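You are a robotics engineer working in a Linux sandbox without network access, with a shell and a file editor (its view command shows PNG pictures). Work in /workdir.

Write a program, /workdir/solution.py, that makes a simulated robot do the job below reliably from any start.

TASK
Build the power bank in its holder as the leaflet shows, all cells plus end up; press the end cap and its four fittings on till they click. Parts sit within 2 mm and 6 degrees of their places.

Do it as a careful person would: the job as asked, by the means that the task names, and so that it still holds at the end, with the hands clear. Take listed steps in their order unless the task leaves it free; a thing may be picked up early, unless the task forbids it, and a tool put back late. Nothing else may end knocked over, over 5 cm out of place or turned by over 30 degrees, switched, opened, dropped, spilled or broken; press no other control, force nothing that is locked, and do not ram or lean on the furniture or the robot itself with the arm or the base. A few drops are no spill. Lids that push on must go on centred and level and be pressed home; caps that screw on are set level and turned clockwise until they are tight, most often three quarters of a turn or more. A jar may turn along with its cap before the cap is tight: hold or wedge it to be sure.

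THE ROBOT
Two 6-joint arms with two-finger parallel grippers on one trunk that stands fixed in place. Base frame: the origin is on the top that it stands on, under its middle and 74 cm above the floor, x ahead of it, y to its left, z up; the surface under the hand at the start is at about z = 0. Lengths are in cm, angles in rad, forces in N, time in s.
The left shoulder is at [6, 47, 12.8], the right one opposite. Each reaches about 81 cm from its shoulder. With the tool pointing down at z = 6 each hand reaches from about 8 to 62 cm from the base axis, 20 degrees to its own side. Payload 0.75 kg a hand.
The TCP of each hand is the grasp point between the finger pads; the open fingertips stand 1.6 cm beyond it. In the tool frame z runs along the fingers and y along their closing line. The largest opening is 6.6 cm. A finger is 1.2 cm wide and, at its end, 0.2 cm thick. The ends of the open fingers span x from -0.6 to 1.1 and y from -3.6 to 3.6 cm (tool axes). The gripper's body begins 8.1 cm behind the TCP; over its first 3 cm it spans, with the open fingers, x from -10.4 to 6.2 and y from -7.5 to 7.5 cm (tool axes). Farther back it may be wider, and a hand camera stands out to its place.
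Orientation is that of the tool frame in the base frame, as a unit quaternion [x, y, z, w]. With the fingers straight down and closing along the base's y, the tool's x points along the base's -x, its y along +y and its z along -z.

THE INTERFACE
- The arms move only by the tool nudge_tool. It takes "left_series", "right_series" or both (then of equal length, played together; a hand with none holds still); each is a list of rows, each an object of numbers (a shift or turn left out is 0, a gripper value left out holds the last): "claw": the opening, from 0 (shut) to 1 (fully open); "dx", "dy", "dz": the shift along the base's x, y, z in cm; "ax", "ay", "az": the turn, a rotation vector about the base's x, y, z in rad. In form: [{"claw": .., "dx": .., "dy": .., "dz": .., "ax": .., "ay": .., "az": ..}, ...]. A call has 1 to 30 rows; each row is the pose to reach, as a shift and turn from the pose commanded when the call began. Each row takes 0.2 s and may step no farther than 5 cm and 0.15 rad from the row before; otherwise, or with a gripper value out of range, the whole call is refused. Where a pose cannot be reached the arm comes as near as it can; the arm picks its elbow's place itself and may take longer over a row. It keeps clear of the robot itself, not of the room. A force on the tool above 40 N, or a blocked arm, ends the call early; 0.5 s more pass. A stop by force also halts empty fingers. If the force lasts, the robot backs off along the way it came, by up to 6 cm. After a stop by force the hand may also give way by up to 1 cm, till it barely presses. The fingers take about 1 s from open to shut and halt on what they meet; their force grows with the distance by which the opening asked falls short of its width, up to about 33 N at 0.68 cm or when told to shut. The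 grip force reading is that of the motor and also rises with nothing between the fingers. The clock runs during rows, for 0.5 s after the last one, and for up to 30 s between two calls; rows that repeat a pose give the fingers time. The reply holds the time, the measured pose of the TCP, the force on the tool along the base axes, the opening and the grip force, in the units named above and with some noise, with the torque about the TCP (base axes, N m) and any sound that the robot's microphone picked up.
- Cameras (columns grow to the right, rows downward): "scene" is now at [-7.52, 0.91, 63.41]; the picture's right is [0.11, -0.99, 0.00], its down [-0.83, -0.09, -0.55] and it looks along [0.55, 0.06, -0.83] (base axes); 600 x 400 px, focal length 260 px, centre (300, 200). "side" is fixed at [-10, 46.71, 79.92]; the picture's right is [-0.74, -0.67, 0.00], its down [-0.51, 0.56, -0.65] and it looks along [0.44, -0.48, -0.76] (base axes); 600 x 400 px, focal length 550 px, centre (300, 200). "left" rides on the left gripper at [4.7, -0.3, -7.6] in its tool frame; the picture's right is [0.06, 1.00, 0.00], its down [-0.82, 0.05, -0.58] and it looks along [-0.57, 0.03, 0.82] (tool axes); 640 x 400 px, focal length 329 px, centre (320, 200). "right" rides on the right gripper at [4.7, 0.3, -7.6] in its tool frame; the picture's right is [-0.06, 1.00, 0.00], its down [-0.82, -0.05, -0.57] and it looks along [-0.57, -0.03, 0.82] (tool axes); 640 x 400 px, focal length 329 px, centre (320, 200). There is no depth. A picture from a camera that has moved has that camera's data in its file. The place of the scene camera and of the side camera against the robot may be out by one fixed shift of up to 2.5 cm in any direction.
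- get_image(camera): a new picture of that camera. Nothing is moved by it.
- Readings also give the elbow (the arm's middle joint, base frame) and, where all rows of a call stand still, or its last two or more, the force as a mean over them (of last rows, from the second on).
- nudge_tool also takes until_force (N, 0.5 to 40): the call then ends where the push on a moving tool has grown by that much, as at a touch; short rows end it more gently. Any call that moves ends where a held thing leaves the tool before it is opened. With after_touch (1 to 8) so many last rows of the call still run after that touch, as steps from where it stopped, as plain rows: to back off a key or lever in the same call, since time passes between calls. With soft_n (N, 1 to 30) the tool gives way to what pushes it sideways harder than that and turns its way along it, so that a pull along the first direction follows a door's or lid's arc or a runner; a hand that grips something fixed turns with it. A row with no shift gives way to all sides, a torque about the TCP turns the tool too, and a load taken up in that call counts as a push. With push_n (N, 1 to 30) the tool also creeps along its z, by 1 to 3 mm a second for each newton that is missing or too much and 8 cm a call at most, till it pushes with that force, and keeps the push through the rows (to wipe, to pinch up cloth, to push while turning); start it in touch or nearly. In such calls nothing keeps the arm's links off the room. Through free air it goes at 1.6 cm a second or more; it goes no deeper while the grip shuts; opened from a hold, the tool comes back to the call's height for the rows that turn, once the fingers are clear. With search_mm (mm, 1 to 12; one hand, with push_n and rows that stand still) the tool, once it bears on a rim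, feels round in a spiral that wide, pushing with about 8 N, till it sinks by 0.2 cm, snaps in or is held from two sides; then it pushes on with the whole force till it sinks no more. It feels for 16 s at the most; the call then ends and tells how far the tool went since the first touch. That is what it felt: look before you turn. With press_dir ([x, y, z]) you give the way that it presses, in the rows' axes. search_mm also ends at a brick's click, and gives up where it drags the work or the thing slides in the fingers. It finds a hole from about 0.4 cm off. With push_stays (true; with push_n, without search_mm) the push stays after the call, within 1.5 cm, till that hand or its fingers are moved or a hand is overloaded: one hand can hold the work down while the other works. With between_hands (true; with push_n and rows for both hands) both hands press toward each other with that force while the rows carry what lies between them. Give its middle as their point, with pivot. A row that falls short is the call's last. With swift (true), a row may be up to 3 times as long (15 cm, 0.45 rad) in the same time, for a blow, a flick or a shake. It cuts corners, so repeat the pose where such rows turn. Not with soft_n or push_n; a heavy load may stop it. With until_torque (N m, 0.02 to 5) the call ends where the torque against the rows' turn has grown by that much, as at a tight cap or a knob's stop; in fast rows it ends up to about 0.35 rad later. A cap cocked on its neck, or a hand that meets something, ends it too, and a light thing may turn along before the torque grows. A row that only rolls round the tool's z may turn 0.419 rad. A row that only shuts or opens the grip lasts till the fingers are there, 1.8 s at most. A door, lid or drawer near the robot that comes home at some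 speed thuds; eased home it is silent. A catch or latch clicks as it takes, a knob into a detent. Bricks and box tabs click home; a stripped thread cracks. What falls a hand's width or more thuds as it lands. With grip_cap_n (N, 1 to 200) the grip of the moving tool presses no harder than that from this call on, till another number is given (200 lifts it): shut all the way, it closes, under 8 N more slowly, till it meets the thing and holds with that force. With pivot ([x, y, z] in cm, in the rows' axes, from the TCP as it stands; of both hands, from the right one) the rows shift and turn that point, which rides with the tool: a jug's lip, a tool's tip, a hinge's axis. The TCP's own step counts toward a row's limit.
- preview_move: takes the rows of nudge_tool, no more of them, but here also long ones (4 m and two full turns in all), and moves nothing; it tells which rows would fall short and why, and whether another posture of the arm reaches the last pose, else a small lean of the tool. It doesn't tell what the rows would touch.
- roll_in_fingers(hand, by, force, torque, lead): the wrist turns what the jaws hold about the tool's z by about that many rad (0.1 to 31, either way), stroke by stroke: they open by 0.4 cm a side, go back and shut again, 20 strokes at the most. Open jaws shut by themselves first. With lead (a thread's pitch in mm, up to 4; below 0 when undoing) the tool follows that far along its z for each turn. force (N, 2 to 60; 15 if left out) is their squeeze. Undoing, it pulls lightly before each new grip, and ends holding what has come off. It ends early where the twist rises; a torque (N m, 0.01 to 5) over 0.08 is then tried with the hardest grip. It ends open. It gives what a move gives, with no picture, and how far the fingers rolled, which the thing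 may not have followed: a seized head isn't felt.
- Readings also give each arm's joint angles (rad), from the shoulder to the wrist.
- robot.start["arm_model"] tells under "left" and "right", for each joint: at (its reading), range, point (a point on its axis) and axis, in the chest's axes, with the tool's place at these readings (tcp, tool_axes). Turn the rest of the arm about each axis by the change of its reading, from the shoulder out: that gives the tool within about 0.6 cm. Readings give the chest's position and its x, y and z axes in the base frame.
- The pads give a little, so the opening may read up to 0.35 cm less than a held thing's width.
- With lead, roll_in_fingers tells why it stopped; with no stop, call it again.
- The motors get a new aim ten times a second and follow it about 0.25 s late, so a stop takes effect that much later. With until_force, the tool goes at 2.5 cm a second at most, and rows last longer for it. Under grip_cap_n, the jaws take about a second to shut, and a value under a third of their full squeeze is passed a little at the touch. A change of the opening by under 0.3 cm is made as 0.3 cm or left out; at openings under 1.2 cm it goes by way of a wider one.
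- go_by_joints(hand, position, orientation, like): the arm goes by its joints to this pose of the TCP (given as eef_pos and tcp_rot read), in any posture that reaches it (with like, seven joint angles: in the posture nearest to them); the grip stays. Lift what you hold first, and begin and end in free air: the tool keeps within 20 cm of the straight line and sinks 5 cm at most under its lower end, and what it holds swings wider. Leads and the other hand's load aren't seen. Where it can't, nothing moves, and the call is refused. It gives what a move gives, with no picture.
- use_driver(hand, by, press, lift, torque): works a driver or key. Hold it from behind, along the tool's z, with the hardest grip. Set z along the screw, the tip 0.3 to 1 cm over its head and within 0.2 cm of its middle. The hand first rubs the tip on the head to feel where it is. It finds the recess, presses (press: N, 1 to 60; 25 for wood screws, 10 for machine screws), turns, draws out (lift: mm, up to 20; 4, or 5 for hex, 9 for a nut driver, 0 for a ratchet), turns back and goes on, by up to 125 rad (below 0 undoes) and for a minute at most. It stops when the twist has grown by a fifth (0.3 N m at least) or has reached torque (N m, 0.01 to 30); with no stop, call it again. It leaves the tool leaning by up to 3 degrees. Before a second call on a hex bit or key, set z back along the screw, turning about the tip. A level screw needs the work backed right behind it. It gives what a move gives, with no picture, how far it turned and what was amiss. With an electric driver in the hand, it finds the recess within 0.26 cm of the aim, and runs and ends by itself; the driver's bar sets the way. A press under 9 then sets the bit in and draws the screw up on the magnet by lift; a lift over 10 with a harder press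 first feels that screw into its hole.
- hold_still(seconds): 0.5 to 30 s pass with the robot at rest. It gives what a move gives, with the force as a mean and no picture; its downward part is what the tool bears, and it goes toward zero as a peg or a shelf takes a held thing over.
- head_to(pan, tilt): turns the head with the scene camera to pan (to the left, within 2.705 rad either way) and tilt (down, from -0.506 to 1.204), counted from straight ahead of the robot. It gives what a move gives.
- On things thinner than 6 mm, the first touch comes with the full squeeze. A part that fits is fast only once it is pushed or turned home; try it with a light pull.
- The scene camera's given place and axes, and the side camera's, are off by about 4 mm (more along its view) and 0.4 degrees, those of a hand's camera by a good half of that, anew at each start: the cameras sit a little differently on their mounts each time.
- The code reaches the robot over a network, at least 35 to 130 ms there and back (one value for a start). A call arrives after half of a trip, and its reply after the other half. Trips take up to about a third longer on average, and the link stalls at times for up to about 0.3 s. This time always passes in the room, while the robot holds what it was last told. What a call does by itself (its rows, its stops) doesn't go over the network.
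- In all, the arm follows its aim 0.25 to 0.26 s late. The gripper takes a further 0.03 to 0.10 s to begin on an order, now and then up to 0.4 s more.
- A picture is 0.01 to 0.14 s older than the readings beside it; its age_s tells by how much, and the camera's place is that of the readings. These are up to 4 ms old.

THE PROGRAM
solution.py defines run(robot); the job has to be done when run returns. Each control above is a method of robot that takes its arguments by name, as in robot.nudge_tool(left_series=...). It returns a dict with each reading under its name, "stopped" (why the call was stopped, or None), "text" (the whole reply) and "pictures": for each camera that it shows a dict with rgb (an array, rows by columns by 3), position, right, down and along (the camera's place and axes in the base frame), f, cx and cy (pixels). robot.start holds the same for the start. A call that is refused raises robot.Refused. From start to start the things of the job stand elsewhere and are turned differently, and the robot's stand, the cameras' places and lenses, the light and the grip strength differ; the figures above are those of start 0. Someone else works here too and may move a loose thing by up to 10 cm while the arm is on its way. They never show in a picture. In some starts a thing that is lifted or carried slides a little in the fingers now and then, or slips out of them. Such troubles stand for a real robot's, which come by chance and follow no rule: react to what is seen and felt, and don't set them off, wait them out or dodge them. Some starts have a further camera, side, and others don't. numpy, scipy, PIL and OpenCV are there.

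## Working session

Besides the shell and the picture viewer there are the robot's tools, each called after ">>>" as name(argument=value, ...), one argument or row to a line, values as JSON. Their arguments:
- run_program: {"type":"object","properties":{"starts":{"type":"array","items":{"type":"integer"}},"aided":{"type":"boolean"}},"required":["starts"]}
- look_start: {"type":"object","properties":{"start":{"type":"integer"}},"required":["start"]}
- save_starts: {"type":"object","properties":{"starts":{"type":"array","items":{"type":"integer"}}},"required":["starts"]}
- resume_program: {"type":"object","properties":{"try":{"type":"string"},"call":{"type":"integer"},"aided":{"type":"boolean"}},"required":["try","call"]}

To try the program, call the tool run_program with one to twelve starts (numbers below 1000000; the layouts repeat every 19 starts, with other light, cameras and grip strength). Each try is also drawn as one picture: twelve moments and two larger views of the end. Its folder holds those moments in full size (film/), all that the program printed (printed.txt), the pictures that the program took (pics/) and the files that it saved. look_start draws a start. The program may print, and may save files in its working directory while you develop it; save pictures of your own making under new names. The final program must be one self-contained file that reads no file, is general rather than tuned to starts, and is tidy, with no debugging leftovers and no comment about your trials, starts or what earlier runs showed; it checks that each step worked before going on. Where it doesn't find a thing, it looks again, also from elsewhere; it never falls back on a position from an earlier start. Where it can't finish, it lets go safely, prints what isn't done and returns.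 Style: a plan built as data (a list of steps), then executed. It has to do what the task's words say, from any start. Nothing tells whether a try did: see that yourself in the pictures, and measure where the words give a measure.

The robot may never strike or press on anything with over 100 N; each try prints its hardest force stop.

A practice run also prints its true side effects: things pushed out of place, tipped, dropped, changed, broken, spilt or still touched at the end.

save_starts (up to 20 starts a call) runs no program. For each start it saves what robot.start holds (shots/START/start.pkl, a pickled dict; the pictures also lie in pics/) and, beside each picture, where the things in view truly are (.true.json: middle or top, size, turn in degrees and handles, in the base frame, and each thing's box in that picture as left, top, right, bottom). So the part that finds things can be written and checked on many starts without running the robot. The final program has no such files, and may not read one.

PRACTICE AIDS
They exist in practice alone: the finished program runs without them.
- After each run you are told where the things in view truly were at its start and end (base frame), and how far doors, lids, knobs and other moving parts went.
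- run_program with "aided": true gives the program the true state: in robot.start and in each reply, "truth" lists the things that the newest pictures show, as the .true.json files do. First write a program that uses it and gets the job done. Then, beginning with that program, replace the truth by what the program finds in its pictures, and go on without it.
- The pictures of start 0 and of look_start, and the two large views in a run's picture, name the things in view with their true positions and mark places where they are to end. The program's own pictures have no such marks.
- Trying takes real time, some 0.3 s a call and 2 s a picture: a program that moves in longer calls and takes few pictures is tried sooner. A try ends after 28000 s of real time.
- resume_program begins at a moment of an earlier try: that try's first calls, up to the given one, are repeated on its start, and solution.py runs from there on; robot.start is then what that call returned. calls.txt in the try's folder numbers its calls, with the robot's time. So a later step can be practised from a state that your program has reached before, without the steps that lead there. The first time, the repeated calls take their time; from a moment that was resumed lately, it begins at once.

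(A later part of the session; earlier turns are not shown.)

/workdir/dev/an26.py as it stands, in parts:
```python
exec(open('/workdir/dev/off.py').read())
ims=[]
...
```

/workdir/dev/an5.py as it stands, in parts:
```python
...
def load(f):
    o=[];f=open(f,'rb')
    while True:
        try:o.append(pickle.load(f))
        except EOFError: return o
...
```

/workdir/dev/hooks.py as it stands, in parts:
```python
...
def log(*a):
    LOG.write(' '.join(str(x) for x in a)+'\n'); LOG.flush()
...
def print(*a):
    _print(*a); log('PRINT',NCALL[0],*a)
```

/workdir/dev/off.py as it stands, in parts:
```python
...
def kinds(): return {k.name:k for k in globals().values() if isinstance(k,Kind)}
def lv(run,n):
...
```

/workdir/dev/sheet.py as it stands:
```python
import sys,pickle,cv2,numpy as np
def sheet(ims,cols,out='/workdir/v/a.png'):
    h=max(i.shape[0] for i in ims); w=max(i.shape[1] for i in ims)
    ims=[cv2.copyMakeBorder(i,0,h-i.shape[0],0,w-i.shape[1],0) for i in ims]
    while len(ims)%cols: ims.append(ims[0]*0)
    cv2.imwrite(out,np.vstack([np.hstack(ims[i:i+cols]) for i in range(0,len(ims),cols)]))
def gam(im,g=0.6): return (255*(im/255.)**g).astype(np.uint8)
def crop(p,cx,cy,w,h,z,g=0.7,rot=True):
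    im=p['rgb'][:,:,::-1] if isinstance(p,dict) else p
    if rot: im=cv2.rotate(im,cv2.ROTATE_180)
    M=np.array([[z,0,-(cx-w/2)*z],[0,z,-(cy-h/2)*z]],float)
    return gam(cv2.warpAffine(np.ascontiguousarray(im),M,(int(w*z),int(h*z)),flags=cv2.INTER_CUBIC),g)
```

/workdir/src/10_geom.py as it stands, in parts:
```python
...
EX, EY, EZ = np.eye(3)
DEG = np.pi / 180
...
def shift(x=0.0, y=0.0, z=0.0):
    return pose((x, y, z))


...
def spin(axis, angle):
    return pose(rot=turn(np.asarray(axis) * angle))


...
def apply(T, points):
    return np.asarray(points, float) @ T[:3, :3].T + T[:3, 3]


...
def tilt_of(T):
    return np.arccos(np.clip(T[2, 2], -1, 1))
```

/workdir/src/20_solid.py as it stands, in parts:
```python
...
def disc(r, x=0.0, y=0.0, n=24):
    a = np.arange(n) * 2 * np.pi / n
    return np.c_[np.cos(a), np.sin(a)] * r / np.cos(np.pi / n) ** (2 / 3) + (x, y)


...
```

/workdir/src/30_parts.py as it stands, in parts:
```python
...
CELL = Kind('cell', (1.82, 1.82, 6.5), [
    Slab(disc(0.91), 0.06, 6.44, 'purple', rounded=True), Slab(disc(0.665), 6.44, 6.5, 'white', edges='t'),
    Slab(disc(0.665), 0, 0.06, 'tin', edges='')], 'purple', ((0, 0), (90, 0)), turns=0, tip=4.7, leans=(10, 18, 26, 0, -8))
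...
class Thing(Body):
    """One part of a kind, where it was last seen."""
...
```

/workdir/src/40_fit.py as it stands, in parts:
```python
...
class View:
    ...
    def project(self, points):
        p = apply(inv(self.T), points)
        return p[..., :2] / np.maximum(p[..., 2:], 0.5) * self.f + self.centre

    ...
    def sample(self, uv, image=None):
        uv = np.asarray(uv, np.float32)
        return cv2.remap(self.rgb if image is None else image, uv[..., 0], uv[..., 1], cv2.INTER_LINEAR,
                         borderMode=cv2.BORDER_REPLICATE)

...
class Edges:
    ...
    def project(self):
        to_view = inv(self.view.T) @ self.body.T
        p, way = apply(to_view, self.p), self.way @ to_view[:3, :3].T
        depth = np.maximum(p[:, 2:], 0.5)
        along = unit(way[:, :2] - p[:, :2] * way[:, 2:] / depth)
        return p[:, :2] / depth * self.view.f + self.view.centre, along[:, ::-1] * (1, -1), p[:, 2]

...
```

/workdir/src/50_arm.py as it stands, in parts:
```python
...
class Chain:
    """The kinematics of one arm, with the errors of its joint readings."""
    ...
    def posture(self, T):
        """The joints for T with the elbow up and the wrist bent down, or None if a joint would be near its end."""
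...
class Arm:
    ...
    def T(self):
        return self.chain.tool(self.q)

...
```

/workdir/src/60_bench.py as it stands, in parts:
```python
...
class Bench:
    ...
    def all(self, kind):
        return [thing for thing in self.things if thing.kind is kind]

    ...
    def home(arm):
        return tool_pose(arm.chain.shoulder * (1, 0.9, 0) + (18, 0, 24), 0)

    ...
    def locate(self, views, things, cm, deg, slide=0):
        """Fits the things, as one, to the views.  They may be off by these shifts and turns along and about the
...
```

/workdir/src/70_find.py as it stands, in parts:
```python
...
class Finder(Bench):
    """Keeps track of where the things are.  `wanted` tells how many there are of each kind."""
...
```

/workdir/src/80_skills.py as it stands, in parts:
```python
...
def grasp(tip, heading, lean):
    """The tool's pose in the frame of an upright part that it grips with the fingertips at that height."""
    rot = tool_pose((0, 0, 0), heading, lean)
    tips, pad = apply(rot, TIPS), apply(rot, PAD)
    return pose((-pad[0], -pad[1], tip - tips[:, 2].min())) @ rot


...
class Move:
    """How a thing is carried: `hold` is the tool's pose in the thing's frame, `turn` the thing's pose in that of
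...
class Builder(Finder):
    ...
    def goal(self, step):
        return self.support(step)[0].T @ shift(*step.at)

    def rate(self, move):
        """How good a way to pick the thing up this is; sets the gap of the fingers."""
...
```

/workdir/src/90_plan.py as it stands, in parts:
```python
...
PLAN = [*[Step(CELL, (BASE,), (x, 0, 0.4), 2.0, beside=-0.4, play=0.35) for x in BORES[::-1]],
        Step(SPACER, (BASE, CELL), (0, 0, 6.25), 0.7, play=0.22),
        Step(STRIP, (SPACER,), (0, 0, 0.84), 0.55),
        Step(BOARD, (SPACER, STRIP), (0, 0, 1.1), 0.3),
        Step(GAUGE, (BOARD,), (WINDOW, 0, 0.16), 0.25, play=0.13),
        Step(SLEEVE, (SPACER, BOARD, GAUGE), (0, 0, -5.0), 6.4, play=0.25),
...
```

View /workdir/v/a.png

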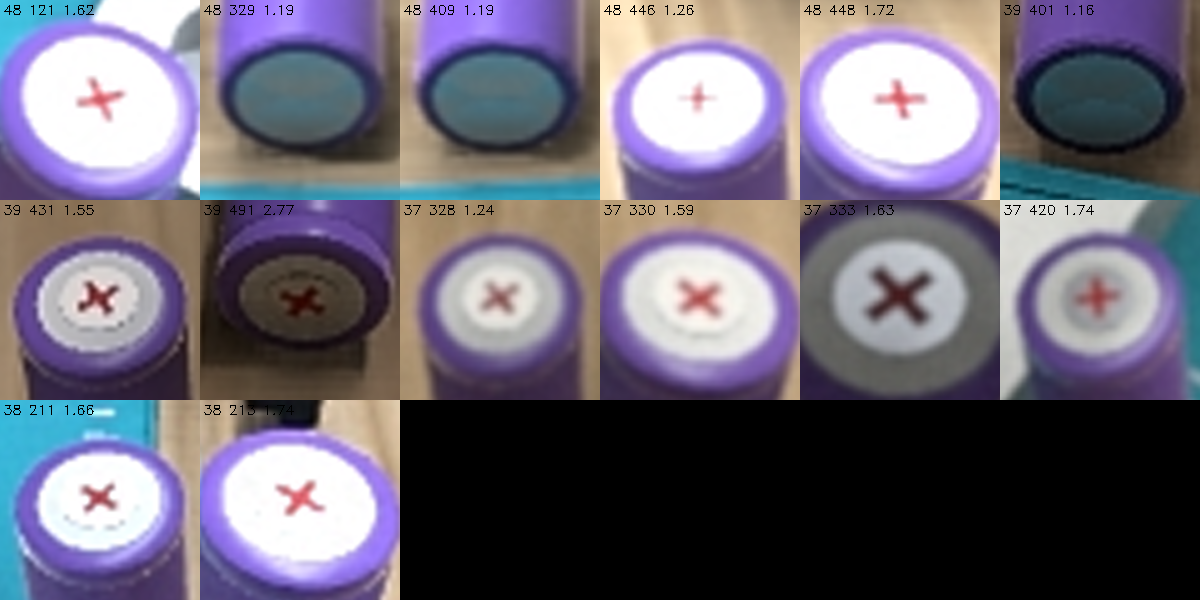

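```bash
cd /workdir && cat > dev/an27.py <<'E'
exec(open('/workdir/dev/off.py').read())
def ends(run):
    for l in open(glob.glob('/workdir/runs/%s*/log.txt'%run)[0]):
        if 'POLES' in l:
            ns=eval(l[l.index('['):l.index(']')+1]); ms=eval(l[l.index('[['):])
            for e,row in zip((1,0),ms):
                for n,m in zip(ns,row):
                    if m: yield n,e,m
out=[]
for run in sys.argv[1:]:
    for n,e,m in ends(run):
        v=lv(run,n); cells=[t for t in v.things if t.kind is CELL and not t.built]
        c=min(cells,key=lambda t:np.linalg.norm(v.project(t.middle)-(320,130)) if (t.middle-v.pos)@v.T[:3,2]>0 else 1e9)
        b=Finder.__new__(Finder); b.things=v.things; b.locate([v],[c],(.5,.5,.06),(.5,.5,6),slide=20)
        ctr=apply(c.T,(0,0,e*6.5)); pts=ctr+np.vstack([disc(r,n=16) for r in (0.04,0.09,0.14,0.19,0.33,0.4)])@c.T[:3,:2].T
        rgb=v.sample(v.project(pts)[None])[0]+0.03; f=rgb[:,0]/rgb[:,1]**2
        out.append((round(float(np.percentile(f[:64],95)/np.median(f[64:])),2),m,run[-2:],n))
print(sorted(out)[:14],len(out))
E
python3 dev/an27.py 026_start48 026_start39 026_start37 026_start26 026_start38
```

```text
[(1.04, 1.19, '48', 409), (1.05, 1.19, '48', 329), (1.1, 1.16, '39', 401), (1.24, 2.88, '39', 343), (2.34, 1.26, '48', 446), (3.0, 1.24, '37', 328), (3.91, 1.62, '48', 121), (4.37, 1.59, '37', 330), (4.45, 1.74, '38', 213), (4.54, 1.72, '48', 448), (4.54, 1.74, '37', 420), (4.97, 1.85, '37', 422), (4.99, 1.82, '26', 121), (5.0, 1.8, '26', 288)] 85
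```

```bash
cd /workdir && grep -E 'tips in part' runs/026_start*/log.txt | sed 's/runs.026_start//; s/.log.txt:  tips in part//' | tr '\n' ' '; echo; grep -A12 'locate 1027' runs/026_start39/log.txt | cut -c1-140; grep -E 'SINK|RESULT' runs/026_start{39,37,26}/log.txt | awk '{ if ($2=="SINK") {for(i=1;i<=NF;i++) if($i=="rests") printf "%s ", $(i+1)} else print $3,$4,$5,$6,$7,$8,$9,$10}' | cut -c1-100
```

```text
26 [4.54 4.73] 26 [4.83 5.04] 26 [4.66 4.84] 26 [4.64 4.82] 26 [4.75 4.94] 26 [4.66 4.86] 26 [0.25 0.34] 26 [0.16 0.26] 26 [-0.1  -0.01] 26 [0.3  0.52] 26 [4.95 5.13] 26 [0.24 0.34] 26 [0.69 0.7 ] 26 [0.57 0.57] 26 [0.66 0.89] 26 [0.64 0.76] 37 [4.63 4.81] 37 [4.66 4.84] 37 [4.58 4.75] 37 [4.72 4.9 ] 37 [4.62 4.8 ] 37 [4.58 4.77] 37 [0.25 0.35] 37 [-0.03  0.07] 37 [-0.08  0.02] 37 [0.31 0.55] 37 [4.9  5.08] 37 [4.95 5.13] 37 [4.97 5.15] 37 [4.91 5.08] 37 [4.9  5.07] 37 [0.27 0.37] 37 [0.56 0.57] 37 [0.22 0.34] 37 [0.6  0.82] 37 [0.53 0.54] 37 [0.6  0.72] 38 [4.68 5.  ] 38 [4.71 4.89] 38 [4.63 4.81] 39 [5.3  5.41] 39 [4.59 4.76] 39 [4.67 4.85] 39 [4.65 4.83] 39 [4.48 5.23] 39 [4.66 4.85] 39 [4.4  5.12] 39 [4.52 4.7 ] 39 [0.18 0.28] 39 [-0.05 -0.06] 39 [-0.08 -0.09] 39 [0.43 0.42] 39 [4.91 5.08] 39 [0.28 0.5 ] 39 [0.69 0.79] 39 [0.62 0.82] 39 [0.38 0.5 ] 39 [0.37 0.25] 39 [0.45 0.45] 39 [0.4  1.16] 39 [0.6  0.59] 48 [4.63 4.82] 48 [4.66 4.84] 48 [4.72 4.91] 48 [4.77 4.95] 48 [4.49 5.24] 48 [4.71 4.89] 48 [4.43 5.18] 48 [4.63 4.81] 48 [0.22 0.32] 48 [0.24 0.33] 48 [0.21 0.31] 48 [0.07 0.06] 48 [-0.13 -0.15] 48 [0.2  0.21] 48 [4.93 5.11] 48 [0.23 0.34] 48 [0.63 0.73] 
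  locate 1027 port cover agree 0.96 moved [0.4 0.3 0. ] mm [-0.   0.   0.1] deg at [21.99 -9.04  0.27] tilt 0.0
   creep 1028 T z 4.17 err [ 0.5  1.5 -1.8] mm [0.1 0.2 0.2] deg F [2.2, -7.4, 4.7]
   creep 1029   z 3.47 err [ 0.8 -0.7  1.3] mm [0.4 0.2 0.7] deg F [-7.7, 25.9, -1.7]
   creep 1030 T z 2.92 err [-0.2 -0.7 -3.7] mm [ 0.1  0.2 -0.2] deg F [8.4, -24.5, -0.7]
   creep 1031   z 2.47 err [-0.3 -0.9  0.9] mm [ 0.   0.1 -0.2] deg F [5.9, -19.9, 0.1]
  jaws [-0.1  0.8  0.3] mm [ 0.2  0.1 -0. ] deg w 0.85
  grip 1035 True agree 1.00 moved [-0.2  0.1 -0.4] mm [-0.   0.8  0. ] deg w 0.85
  tips in part [0.38 0.5 ]
  grip 1037 True agree 0.91 moved [ 0.5 -0.1  0.8] mm [ 0.   0.4 -0. ] deg w 0.85
  locate 1037 end cap agree 1.00 moved [-1.2 -0.8 -0. ] mm [-0.  0. -0.] deg at [30.13  3.61  9.44] tilt 0.0
  grip 1039 True agree 1.00 moved [-0.  0. -0.] mm [ 0.   0.1 -0. ] deg w 0.85
  locate 1039 end cap agree 1.00 moved [0.5 0.  0.2] mm [ 0.  -0.   0.1] deg at [30.18  3.62  9.45] tilt 0.0
  grip 1042 True agree 0.87 moved [-0.  -0.1  0. ] mm [ 0.   0.2 -0. ] deg w 0.85
1.92 -0.09 True [-0.8 -0.2 0. ] mm [-0. -0.
0.53 0.34 True [-0.6 0.7 0.1] mm [-0. 0. 0.]
0.01 True [-1.6 -0.4 0.6] mm [-0. 0. 0.]
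-0.07 True [-1. 0.3 0.3] mm [-0. 0. -0.]
-0.02 -0.09 True [-0.3 -0.1 -0. ] mm [-0. 0.
0.03 0.07 True [-1.2 -0.1 0.3] mm [-0.1 0. 0.
0.54 -0.16 True [ 0.1 -0.1 -0.3] mm [-0.1 0.1
0.10 strip True [-0.1 -0.2 0.8] mm [-0. -0.
-0.04 True [ 0.3 -0. -0.1] mm [-0. -0.
-0.03 True [-0.4 -0.3 0.7] mm [0. 0. 0.]
0.18 True [-0.2 0.5 1.1] mm [-0. -0.1 0.1]
0.21 cap True [ 0.1 0.1 -0. ] mm
0.13 button True [ 0. 0. -0.1] mm [-0.
0.14 lens True [-0.3 -0.1 1. ] mm [-0.
0.18 cover True [ 0.4 -0.1 -0.4] mm [-0.
0.00 -0.05 -0.52 0.08 0.07 cover True [-0.3 0. 0.5] mm [-0. 0.
-0.05 True [0.8 0.5 1. ] mm [ 0.
-0.08 True [0.1 0.5 0.1] mm [ 0. 0.
0.63 0.34 True [-0.9 0.6 0.9] mm [ 0. 0.
-0.00 True [-0.2 0.5 0.6] mm [-0. 0. -0.]
-0.01 True [-0.8 0.1 0.8] mm [-0. 0. 0.]
-0.04 True [-0.9 0.4 0.7] mm [-0. 0. 0.]
-0.03 True [-0.1 0.1 -0. ] mm [-0. 0.
0.08 strip True [ 0.1 -0.3 -0.6] mm [-0.
-0.15 True [ 0.9 0.1 -1.4] mm [-0. -0.
-0.02 True [0.2 0.2 0.4] mm [-0. 0. -0.1]
0.01 0.00 -0.00 -0.01 6.29 -0.00 True [ 0.8 -0.5 -0. ] mm [-0.1
0.12 cap True [0.1 0.1 0.1] mm [ 0.
0.05 button True [ 0.3 -0. 0.6] mm [-0.
0.80 0.81 0.79 0.87 0.77 0.60 0.61 0.58 0.61 0.26 lens True [ 0.2 -0. 0.2] mm [-0.
0.16 cover True [ 0.3 -0. 0.6] mm [-0.
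-0.09 0.02 cover True [ 0.4 -0.1 -1.2] mm [-0.
0.03 True [1.5 0.3 1.8] mm [-0. 0. -0.1]
0.15 True [ 0. -0.2 1.3] mm [-0. 0.
0.09 True [-1.1 0.1 0.9] mm [-0.1 0. -0.1]
-0.11 True [-0.3 0. 0.4] mm [-0.1 0. 0.1]
-0.09 True [-0.6 0.8 0.5] mm [-0.1 0. -0.1]
-0.14 True [-1.9 0.1 0.9] mm [-0.1 0. -0.
0.93 0.62 0.62 -0.09 True [-0.5 0.6 -0. ] mm [-0.1 0.1
-0.05 strip True [ 0.3 0. -0.1] mm [-0.
-0.15 True [ 1.1 -0. -1.2] mm [-0. -0.1
0.02 True [-0.1 -0.3 0.6] mm [-0. 0. -0.7]
0.09 True [-0.6 -1.7 -0.4] mm [-0. -0. -0.1]
0.14 cap True [0.1 0.3 0.3] mm [-0. 0.
0.75 0.69 0.64 0.69 0.68 0.63 0.29 button True [-0.3 -0.1 -0.8] mm [-0. 0.1
0.21 0.20 0.27 lens True [-0.2 -0.4 0.8] mm [-0. 0.1
0.00 cover True [-0.5 -0.1 -0.6] mm [-0. 0.1
-0.00 cover True [-0.4 -0. -0.7] mm [-0. 0.1
```

```bash
cd /workdir && cat runs/026_start37/log.txt | sed -n '/^STEP 13/,/^STEP 14/p' | head -24 | cut -c1-140;  cat runs/026_start37/log.txt | sed -n '/^STEP 13/,/^STEP 14/p' | grep -E 'SINK|grip' | tail -32 | grep -vE 'moved \[[-0. 12]*\] mm' | cut -c1-140; echo; cat runs/026_start26/log.txt | sed -n '/^STEP 12/,/^STEP 13/p' | grep -v creep | head -40 | cut -c1-140;  cat runs/026_start26/log.txt | sed -n '/^STEP 12/,/^STEP 13/p' | grep -E 'SINK' | cut -c1-140
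```

```text
STEP 13 yellow lens 1021 time 1598 cpu 110
 PICK 1021 yellow lens right [11.49 -1.24  0.58] tilt 0 gap 1.4 tool z [ 0.  0. -1.]
  locate 1023 yellow lens agree 1.00 moved [ 0.3 -0.6 -0.2] mm [0. 0. 0.] deg at [11.51 -1.31 -0.01] tilt 0.0
  locate 1025 yellow lens agree 0.96 moved [-0.2  0.5  0.2] mm [0. 0. 0.] deg at [11.49 -1.26  0.  ] tilt 0.1
  locate 1025 yellow lens agree 0.96 moved [-0.  -0.   0.2] mm [0.7 0.2 0. ] deg at [11.49 -1.26  0.03] tilt 0.8
  locate 1025 yellow lens agree 0.96 moved [-0.  -0.1  0.1] mm [0. 0. 0.] deg at [11.49 -1.26  0.01] tilt 0.0
  locate 1028 yellow lens agree 0.96 moved [ 0.2 -0.2  0.1] mm [-0. -0. -0.] deg at [11.51 -1.28  0.02] tilt 0.0
   creep 1029 T z 3.83 err [0.7 1.6 0.5] mm [ 0.1 -0.2  0.2] deg F [0.8, 3.5, 6.8]
   creep 1030   z 3.13 err [-0.4  0.8  0.2] mm [ 0.1 -0.2  0.3] deg F [1.2, 4.6, 5.4]
   creep 1031   z 2.58 err [-0.1 -0.1  0. ] mm [ 0.  -0.3  0.5] deg F [-0.2, 4.1, 5.6]
   creep 1032   z 2.13 err [-0.2 -0.1  0.5] mm [ 0.2 -0.3  0.5] deg F [0.9, 4.3, 6.1]
  jaws [-0.1  0.  -0.1] mm [-0.  0. -0.] deg w 1.04
  grip 1036 True agree 0.98 moved [ 1.5  0.  -3.6] mm [-0.   6.9 -0. ] deg w 1.04
  tips in part [0.22 0.34]
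  grip 1038 True agree 1.00 moved [ 0.1 -0.   0.3] mm [-0. -1. -0.] deg w 1.04
  locate 1038 end cap agree 1.00 moved [0.2 0.6 0.1] mm [-0.  -0.   0.1] deg at [29.49 -2.19  9.43] tilt 0.0
  grip 1040 True agree 1.00 moved [ 0. -0.  0.] mm [0.  0.3 0. ] deg w 1.04
  locate 1040 end cap agree 1.00 moved [-0.3 -0.5  0.1] mm [ 0.  -0.  -0.2] deg at [29.46 -2.24  9.44] tilt 0.0
  grip 1043 True agree 0.92 moved [-0.   0.   0.1] mm [ 0.  -0.1 -0. ] deg w 1.04
  locate 1043 end cap agree 0.94 moved [ 0.  -0.2 -0.2] mm [0. 0. 0.] deg at [29.46 -2.26  9.42] tilt 0.0
   creep 1044 T z 13.66 err [-0.5  1.5  0.7] mm [ 0.2 -0.2  0.3] deg F [7.6, 13.7, 3.9]
   creep 1045   z 13.26 err [-0.6  0.1 -1.8] mm [ 0.2 -0.2  0.3] deg F [8.6, 15.8, 3.2]
   creep 1046   z 12.96 err [ 0.3 -0.2  0.6] mm [ 0.3 -0.2  0.2] deg F [8.0, 15.2, 3.0]
   creep 1047   z 12.71 err [ 0.2 -0.5 -0.7] mm [ 0.4 -0.3  0.2] deg F [8.0, 12.5, 2.7]
  SINK 1096 from [-0.   0.2  8.1] mm [ 0.2  0.1 -0.1] deg rests 0.79 owed 0.38 now [0.5 0.2 7.9] mm [ 0.4 -0.1 -0.1] deg
  grip 1105 True agree 1.00 moved [-0.1  0.  -0.6] mm [ 0.   0.8 -0. ] deg w 1.04
  SINK 1112 from [ 0.2 -0.3  8.8] mm [ 0.6 -0.4 -0.2] deg rests 0.87 owed 0.39 now [ 0.3 -0.3  8.7] mm [ 0.9 -0.8 -0.2] deg
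  grip 1116 True agree 1.00 moved [ 0.1 -0.   0.5] mm [-0.  -0.8 -0. ] deg w 1.04
  SINK 1128 from [ 0.2 -0.1  7.9] mm [ 0.5 -0.5 -0.2] deg rests 0.77 owed 0.38 now [ 0.5 -0.   7.7] mm [ 1.  -0.8 -0.2] deg
  SINK 1145 from [0.4 0.2 8.5] mm [ 0.3 -0.5  0.3] deg rests 0.60 owed 0.38 now [0.7 0.2 6. ] mm [ 0.5 -0.6  0.2] deg
  SINK 1162 from [0.3 0.1 8. ] mm [ 0.5 -0.3  0.2] deg rests 0.61 owed 0.42 now [-0.1  0.   6.1] mm [ 1.2 -0.7  0.1] deg
  SINK 1179 from [-0.1 -0.1  6.9] mm [ 0.4 -0.4 -0. ] deg rests 0.58 owed 0.48 now [0.4 0.2 5.8] mm [ 0.9 -0.7 -0.1] deg
  SINK 1196 from [ 0.2 -0.3  7.2] mm [ 0.1 -0.2 -0.1] deg rests 0.61 owed 0.49 now [ 0.6 -0.4  6.1] mm [ 0.6 -0.6 -0.1] deg
  SINK 1215 from [-0.1  0.3  8.4] mm [ 0.4 -0.4  0.2] deg rests 0.26 owed 0.31 now [ 1.2 -0.5  2.6] mm [ 0.5 -0.6  0.1] deg

STEP 12 red button 855 time 1262 cpu 72
 PICK 855 red button right [ 29.53 -25.19   0.87] tilt 0 gap 1.4 tool z [ 0.  0. -1.]
  locate 857 red button agree 1.00 moved [-0.1  0.3 -0.1] mm [ 0. -0.  0.] deg at [ 29.51 -25.16   0.29] tilt 0.0
  locate 859 red button agree 0.96 moved [ 0.1 -0.6  0.7] mm [ 0.1 -0.1 -0. ] deg at [ 29.52 -25.22   0.36] tilt 0.1
  locate 859 red button agree 0.98 moved [ 0.1 -0.   0.6] mm [ 1.5 -2.1 -0. ] deg at [ 29.53 -25.23   0.42] tilt 2.7
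  locate 859 red button agree 0.98 moved [-0.3 -0.1  0.3] mm [ 0. -0. -0.] deg at [ 29.53 -25.21   0.33] tilt 0.0
  locate 862 red button agree 0.99 moved [-0.1 -0.2  0.4] mm [-0. -0.  0.] deg at [ 29.52 -25.23   0.37] tilt 0.0
  jaws [ 0.4 -0.5  0. ] mm [-0.1 -0.1  0. ] deg w 1.06
  grip 870 True agree 1.00 moved [ 0.  -0.  -0.1] mm [ 0. -0.  0.] deg w 1.06
  tips in part [0.69 0.7 ]
  grip 872 True agree 1.00 moved [0. 0. 0.] mm [-0.   0.1 -0. ] deg w 1.06
  locate 872 end cap agree 0.81 moved [-0.3  0.5  0. ] mm [ 0.  0. -0.] deg at [31.58 -0.66  9.49] tilt 0.0
  grip 874 True agree 1.00 moved [0. 0. 0.] mm [-0.   0.1 -0. ] deg w 1.06
  locate 874 end cap agree 0.93 moved [ 0.  -0.3 -0.1] mm [ 0. -0.  0.] deg at [31.58 -0.69  9.49] tilt 0.0
  grip 877 True agree 0.86 moved [-0.2 -0.  -0.3] mm [ 0.  -0.4  0. ] deg w 1.06
  locate 877 end cap agree 0.93 moved [-0.1  0.1 -0.1] mm [-0.  -0.   0.1] deg at [31.57 -0.68  9.48] tilt 0.0
  SINK 905 from [0.4 0.2 7.7] mm [0.6 0.1 0.1] deg rests 0.75 owed 0.38 now [0.5 0.5 7.5] mm [ 0.7  0.  -0.1] deg
  grip 909 True agree 1.00 moved [ 1.  -0.   1.6] mm [0.  1.9 0. ] deg w 1.06
  locate 909 end cap agree 0.90 moved [-0.3  0.1  0. ] mm [-0.  -0.   0.1] deg at [31.54 -0.67  9.48] tilt 0.0
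  grip 911 True agree 0.87 moved [-0.   0.  -0.3] mm [-0. -0. -0.] deg w 1.06
  locate 911 end cap agree 0.96 moved [ 0.  -0.5  0.1] mm [-0.  -0.  -0.1] deg at [31.54 -0.71  9.5 ] tilt 0.0
  grip 914 True agree 1.00 moved [-0.1 -0.   0.1] mm [ 0.  -0.2  0. ] deg w 1.06
  locate 914 end cap agree 0.96 moved [ 0.3  0.1 -0.1] mm [-0.  -0.  -0.1] deg at [31.57 -0.7   9.49] tilt 0.0
  SINK 921 from [-0.3  0.5  7.2] mm [-0.2 -0.1  0.2] deg rests 0.69 owed 0.37 now [0.2 0.7 6.9] mm [ 0.1 -0.2  0.2] deg
  grip 925 True agree 0.93 moved [ 0. -0.  0.] mm [ 0. -0.  0.] deg w 1.06
  locate 925 end cap agree 0.94 moved [0.  0.3 0.1] mm [-0.  -0.   0.2] deg at [31.57 -0.68  9.5 ] tilt 0.0
  grip 927 True agree 1.00 moved [ 0.   0.1 -0.1] mm [-0.   0.1 -0. ] deg w 1.06
  locate 927 end cap agree 0.97 moved [ 0.  -0.2  0. ] mm [-0. -0.  0.] deg at [31.58 -0.69  9.5 ] tilt 0.0
  grip 930 True agree 1.00 moved [-0.1 -0.1 -0.1] mm [ 0.  -0.3  0. ] deg w 1.06
  locate 930 end cap agree 0.96 moved [ 0.4  0.  -0.2] mm [-0.  -0.  -0.1] deg at [31.61 -0.69  9.48] tilt 0.0
  SINK 944 from [ 0.3 -0.2  7.1] mm [ 0.   0.4 -0.2] deg rests 0.64 owed 0.33 now [0.8 0.  6.4] mm [ 0.1  0.3 -0.1] deg
  grip 948 True agree 0.93 moved [0.1 0.  0.1] mm [-0.   0.2  0. ] deg w 1.06
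  locate 948 end cap agree 0.87 moved [-0.2  0.3  0. ] mm [-0.  -0.   0.2] deg at [31.59 -0.66  9.48] tilt 0.0
  grip 950 True agree 1.00 moved [ 0.   0.1 -0.2] mm [-0.  0. -0.] deg w 1.06
  locate 950 end cap agree 0.94 moved [ 0.  -0.1  0.1] mm [-0.  -0.  -0.1] deg at [31.6  -0.66  9.49] tilt 0.0
  grip 953 True agree 1.00 moved [-0.1 -0.1  0.1] mm [ 0.  -0.2  0. ] deg w 1.06
  locate 953 end cap agree 0.93 moved [ 0.   0.2 -0.2] mm [-0.  -0.  -0.1] deg at [31.6  -0.65  9.47] tilt 0.1
  SINK 960 from [-0.1 -0.2  7.4] mm [-0.2  0.3  0.3] deg rests 0.69 owed 0.35 now [0.4 0.5 6.9] mm [0.4 0.1 0.3] deg
  grip 964 True agree 1.00 moved [ 0.2 -0.   0.2] mm [ 0.   0.4 -0. ] deg w 1.06
  locate 964 end cap agree 0.87 moved [ 0.4 -0.2  0.1] mm [-0.  -0.   0.1] deg at [31.64 -0.66  9.48] tilt 0.1
  SINK 905 from [0.4 0.2 7.7] mm [0.6 0.1 0.1] deg rests 0.75 owed 0.38 now [0.5 0.5 7.5] mm [ 0.7  0.  -0.1] deg
  SINK 921 from [-0.3  0.5  7.2] mm [-0.2 -0.1  0.2] deg rests 0.69 owed 0.37 now [0.2 0.7 6.9] mm [ 0.1 -0.2  0.2] deg
  SINK 944 from [ 0.3 -0.2  7.1] mm [ 0.   0.4 -0.2] deg rests 0.64 owed 0.33 now [0.8 0.  6.4] mm [ 0.1  0.3 -0.1] deg
  SINK 960 from [-0.1 -0.2  7.4] mm [-0.2  0.3  0.3] deg rests 0.69 owed 0.35 now [0.4 0.5 6.9] mm [0.4 0.1 0.3] deg
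  SINK 992 from [0.6 0.4 9.3] mm [ 0.7 -0.1 -0.1] deg rests 0.68 owed 0.50 now [0.7 0.6 6.8] mm [ 1.1 -0.4 -0.1] deg
  SINK 1030 from [-0.3 -0.5  7.8] mm [ 0.1  0.1 -0.1] deg rests 0.63 owed 0.45 now [0.7 0.9 6.3] mm [ 0.8 -0.2 -0.2] deg
  SINK 1063 from [ 0.2 -0.3  8.2] mm [ 0.   0.2 -0.1] deg rests 0.29 owed 0.31 now [ 0.4 -0.5  2.9] mm [-0.1  0.1 -0. ] deg
```

```bash
cd /workdir && cat > dev/slides.py <<'E'
import re,sys,glob
for pat in sys.argv[1:]:
  for f in sorted(glob.glob('/workdir/runs/%s*/log.txt'%pat)):
    kind='';last=''
    for l in open(f):
        if l.startswith(' PICK'): kind=l[6:].split('[')[0]; last='pick'
        if 'SINK' in l: last='sink'
        m=re.match(r'  grip (\d+) (\w+) agree (\S+) moved \[(.*?)\] mm \[(.*?)\] deg',l)
        if m:
            t=[float(x) for x in m[4].split()]; r=[float(x) for x in m[5].split()]
            if max(map(abs,t))>.8 or abs(r[1])>2 or m[2]!='True': print(f.split('/')[3],kind,last,m[1],m[2],m[3],t,r[1])
            last='look'
E
python3 dev/slides.py 026 024 023 022 021 020 019; grep -h -E 'SINK|RESULT' runs/024*/log.txt | cut -c1-130
```

```text
026_start26 179 cell right  pick 194 True 0.91 [-1.9, 0.0, 2.3] 1.7
026_start26 179 cell right  look 196 True 0.98 [3.2, -0.1, -4.4] -2.6
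026_start26 223 cell left  look 241 True 0.89 [-1.3, -0.2, -1.3] 2.6
026_start26 656 board left  look 673 True 0.88 [0.3, -0.1, 1.6] -1.8
026_start26 855 red button right  sink 909 True 1.00 [1.0, -0.0, 1.6] 1.9
026_start26 1072 yellow lens right  look 1091 True 1.00 [1.0, 0.1, -1.6] -6.4
026_start37 261 cell left  look 283 True 0.91 [3.0, -0.2, -4.3] -2.9
026_start37 261 cell left  sink 301 True 0.84 [-0.6, -0.2, 1.0] 1.1
026_start37 1021 yellow lens right  pick 1036 True 0.98 [1.5, 0.0, -3.6] 6.9
026_start37 1021 yellow lens right  look 1137 True 1.00 [-1.0, -0.0, 2.1] -0.5
026_start38 165 cell left  look 187 True 0.88 [1.3, -0.1, -1.9] -1.6
026_start39 124 cell left  pick 139 True 0.88 [1.4, 0.1, 5.9] -3.9
026_start39 207 cell left  look 229 True 0.83 [1.1, -0.1, -1.7] -1.4
026_start39 207 cell left  look 258 True 0.84 [2.0, -0.2, -3.1] -2.2
026_start39 491 cell left  pick 507 True 0.83 [-1.2, 0.0, -0.1] -1.6
026_start39 520 cell left  look 542 True 0.84 [1.5, -0.1, -0.1] -0.8
026_start39 586 spacer left  sink 629 True 0.93 [0.5, -0.1, -0.9] -0.6
026_start39 1062 port cover right  pick 1078 True 0.80 [0.2, 0.0, -1.3] -6.3
026_start39 1118 port cover left  pick 1134 False 0.25 [-0.0, 0.0, 0.0] 0.0
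026_start39 1118 port cover left  look 1137 True 0.43 [-1.1, 0.0, 8.3] -4.5
026_start48 284 cell left  look 306 True 0.94 [2.0, -0.1, -3.1] -2.0
026_start48 363 cell left  look 385 True 0.91 [1.7, -0.1, -2.7] -1.6
026_start48 409 cell left  look 433 True 0.93 [-0.1, 0.1, -0.6] -2.1
026_start48 444 cell left  look 466 True 0.93 [1.8, -0.1, -2.8] -1.6
026_start48 1389 contact strip left  pick 1404 True 0.92 [-0.5, 0.1, 1.0] -0.4
  SINK 913 from [0.4 0.5 8. ] mm [ 0.3 -0.4  0. ] deg rests 0.09 owed 0.38 now [-0.1 -0.5  0.9] mm [ 0.1 -0.4 -0.2] deg
RESULT end cap True [0.2 0.1 0.1] mm [-0.  0.  0.] deg
  SINK 972 from [-0.4 -0.5  7.8] mm [-0.7  0.1  0.4] deg rests 0.51 owed 0.36 now [1.  0.8 5.1] mm [-0.3 -0.1  0.4] deg
  SINK 996 from [-0.   0.6  7.7] mm [ 0.2 -0.5 -0. ] deg rests 0.54 owed 0.38 now [ 0.3 -0.2  5.4] mm [ 0.4 -0.6 -0.1] deg
  SINK 1018 from [0.4 0.2 8.3] mm [ 0.6 -0.   0.3] deg rests -0.07 owed 0.52 now [ 0.3  0.1 -0.7] mm [ 1.1 -0.4  0.1] deg
RESULT red button True [ 0.2 -0.   0.3] mm [-0.  0. -0.] deg
  SINK 1063 from [0.1 0.3 8.1] mm [ 0.4 -0.1 -0.2] deg rests 0.19 owed 0.39 now [0.4 0.2 1.9] mm [ 1.2 -0.6 -0.1] deg
RESULT yellow lens True [0.  0.1 0.1] mm [-0. -0.  0.] deg
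  SINK 1125 from [-0.3  0.3  7.9] mm [ 0.2 -0.2  0.3] deg rests 0.62 owed 0.43 now [0.4 1.  6.2] mm [ 0.5 -0.4  0.3] deg
  SINK 1148 from [ 0.1 -0.1  6.7] mm [ 0.1 -0.1 -0.2] deg rests 0.56 owed 0.29 now [0.3 0.8 5.6] mm [ 0.4 -0.1 -0.2] deg
  SINK 1173 from [-0.3  0.   7.8] mm [ 0.2 -0.2  0. ] deg rests 0.21 owed 0.46 now [0.1 0.3 2.1] mm [ 0.8 -0.6 -0. ] deg
  SINK 1220 from [-0.2 -1.1  5.5] mm [ 0.2  0.5 -0.4] deg rests 0.20 owed 0.43 now [0.5 0.1 2. ] mm [ 1.1 -0.2 -0.4] deg
  SINK 1247 from [0.  0.3 8.6] mm [ 0.2 -0.   0. ] deg rests 0.20 owed 0.53 now [0.6 0.5 2. ] mm [ 1.  -0.4 -0.3] deg
RESULT port cover True [ 0.1 -0.   0.3] mm [-0.1 -0.   0.6] deg
  SINK 1285 from [-0.2 -0.8  6.3] mm [-0.7 -0.3 -0.2] deg rests 0.05 owed 0.28 now [ 0.2 -0.2  0.5] mm [-0.7 -0.1 -0.2] deg
  SINK 1328 from [-0.3  0.3  7.2] mm [-0.1 -0.1  0.3] deg rests 0.08 owed 0.50 now [ 0.4 -0.6  0.8] mm [-0.7 -0.6  0.5] deg
RESULT port cover True [ 0.1 -0.1 -0.2] mm [-0.1  0.   0.9] deg
```

```bash
cd /workdir && ls runs | tr '\n' ' '; for f in runs/0{1,2}*/log.txt; do grep -H -E '^  grip|PICK|^STEP' $f | awk -F'moved' '/STEP/{s=$0} /moved/{ split($2,a,/[][]/); split(a[2],t," "); split(a[4],r," "); if (t[1]^2+t[3]^2>2.5 || r[2]^2>9) {n=split(s,w," "); print $1, w[3], t[1],t[3],r[2]} }' ; done | grep -v 026_ | cut -c1-120
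```

```text
002_start7 003_start7 004_start0 005_start0 006_start0 007_start0 008_start0 009_start0 010_start0 011_start0 011_start1 011_start2 012_start0 013_start3 014_start1 014_start2 015_start2 016_start9 017_start9 018_start18 018_start7 019_start18 020_start18 021_start18 022_start18 023_start18 024_start18 025_start19 025_start20 025_start23 025_start24 025_start25 025_start29 025_start31 025_start32 025_start33 026_start26 026_start37 026_start38 026_start39 026_start48 026_start51 runs/017_start9/log.txt:  grip 149 agree 0.9710657941028976  cell 0.5 -0.1 3.1
runs/018_start7/log.txt:  grip 49 agree 0.86  cell 1.6 -2.4 2.3
runs/019_start18/log.txt:  grip 532 agree 1.00  contact -0.6 1.9 -1.2
runs/021_start18/log.txt:  grip 798 agree 1.00  red -0.9 3.2 -1.6
runs/022_start18/log.txt:  grip 693 agree 0.99   -0.2 -0.3 3.7
```

```bash
cd /workdir && cat > dev/fake.py <<'E'
"""offline Builder from a saved state"""
exec(open('/workdir/dev/off.py').read())
class Fake:
    def __init__(s): s.start=pickle.load(open('/workdir/shots/0/start.pkl','rb'))
def fake(path):
    s=pickle.load(open(glob.glob('/workdir/runs/'+path)[0],'rb')); r=Fake()
    b=Builder(r,Counter(x.kind for x in PLAN)); r.start.update(s['model']); K=kinds()
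    for a in b.arms: a.chain=Chain(r.start['arm_model'][a.side],shift(z=12.8))
    for name,size,T,built in s['things']:
        t=Thing(K[name],T); t.built=built; b.things.append(t)
    for a,(e,m,sl,f,h,g) in zip(b.arms,s['arms']):
        a.chain.errors,a.mount=e,m; a.q=a.chain.posture(b.home(a))
    return b
E
cat > dev/an28.py <<'E'
exec(open('/workdir/dev/fake.py').read())
b=fake('026_start38/s2.pkl'); step=PLAN[3]; goal=b.goal(step)
cell=[t for t in b.all(CELL) if not t.built and tilt_of(t.T)<.3][0]; print(cell.middle)
for arm in b.arms:
  for lean in CELL.leans:
    away = 0.0 if goal[:3, 0] @ (goal[:3, 3] - arm.chain.shoulder) > 0 else np.pi
    print(arm.side,lean,np.array([b.rate(Move(arm,cell,grasp(4.7,away+a,lean*DEG),spin(EZ,-a),1.82)) for a in np.arange(12)*30*DEG]).round(1))
E
python3 dev/an28.py; python3 - <<'E'
import re,glob,collections
d=collections.defaultdict(list)
for f in glob.glob('/workdir/runs/026*/log.txt'):
    L=[l for l in open(f) if 'creep' not in l]
    for i,l in enumerate(L):
        if l.startswith(' PICK') and 'locate' in L[i+2] and 'locate' in L[i+1]:
            k=re.match(r'  locate \d+ (.*) agree (\S+)',L[i+2]); d[k[1]].append((float(L[i+1].split('agree ')[1][:4]),float(k[2])))
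for k,v in d.items(): print(k,sorted(x[0] for x in v)[:5],sorted(x[1] for x in v)[:5],len(v))
E
```

```text
[5.51 8.6  3.22]
left 10 [ 5.7 -inf -inf  4.5  6.  -inf -inf  4.3 -inf -inf -inf -inf]
left 18 [ 5.7  5.9  6.2  6.4  6.  -inf -inf -inf -inf -inf -inf -inf]
left 26 [ 5.6  5.8  6.1  6.4  5.9  3.1 -inf -inf -inf -inf -inf  4. ]
left 0 [-inf -inf -inf -inf -inf -inf  4.3  5.3  5.1 -inf  3.  -inf]
left -8 [-inf -inf -inf -inf -inf -inf  5.7  5.4  5.1 -inf  5.4 -inf]
right 10 [-inf -inf -inf  6.1 -inf -inf  5.9 -inf -inf -inf -inf -inf]
right 18 [-inf -inf -inf -inf -inf -inf  5.8 -inf -inf -inf -inf -inf]
right 26 [-inf -inf -inf -inf -inf  4.6  5.8 -inf -inf -inf -inf -inf]
right 0 [ 4.1  5.7  5.9  6.1  3.9 -inf -inf -inf -inf -inf -inf -inf]
right -8 [ 5.6 -inf -inf -inf -inf -inf -inf -inf -inf -inf -inf -inf]
cell [0.59, 0.63, 0.64, 0.81, 0.89] [0.65, 0.69, 0.74, 0.88, 0.89] 31
spacer [0.62, 0.7, 0.8, 0.91, 0.93] [0.65, 0.68, 0.81, 0.94, 0.95] 6
contact strip [0.97, 0.97, 0.98, 0.99] [0.79, 0.8, 0.81, 0.89] 4
board [0.95, 0.95, 0.96, 0.97] [0.81, 0.82, 0.84, 0.84] 4
gauge [0.82, 0.91, 0.91, 1.0] [0.9, 0.92, 0.93, 1.0] 4
sleeve [0.79, 0.81, 0.83, 0.91, 0.98] [0.77, 0.79, 0.8, 0.85, 0.95] 8
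end cap [0.99, 0.99, 0.99, 1.0] [0.98, 0.99, 0.99, 0.99] 4
red button [0.95, 1.0, 1.0, 1.0] [0.96, 0.98, 1.0, 1.0] 4
yellow lens [0.95, 0.99, 1.0, 1.0] [0.93, 0.96, 0.96, 0.96] 4
port cover [0.58, 0.63, 0.75, 0.91, 0.97] [0.59, 0.65, 0.75, 0.9, 0.94] 9
```

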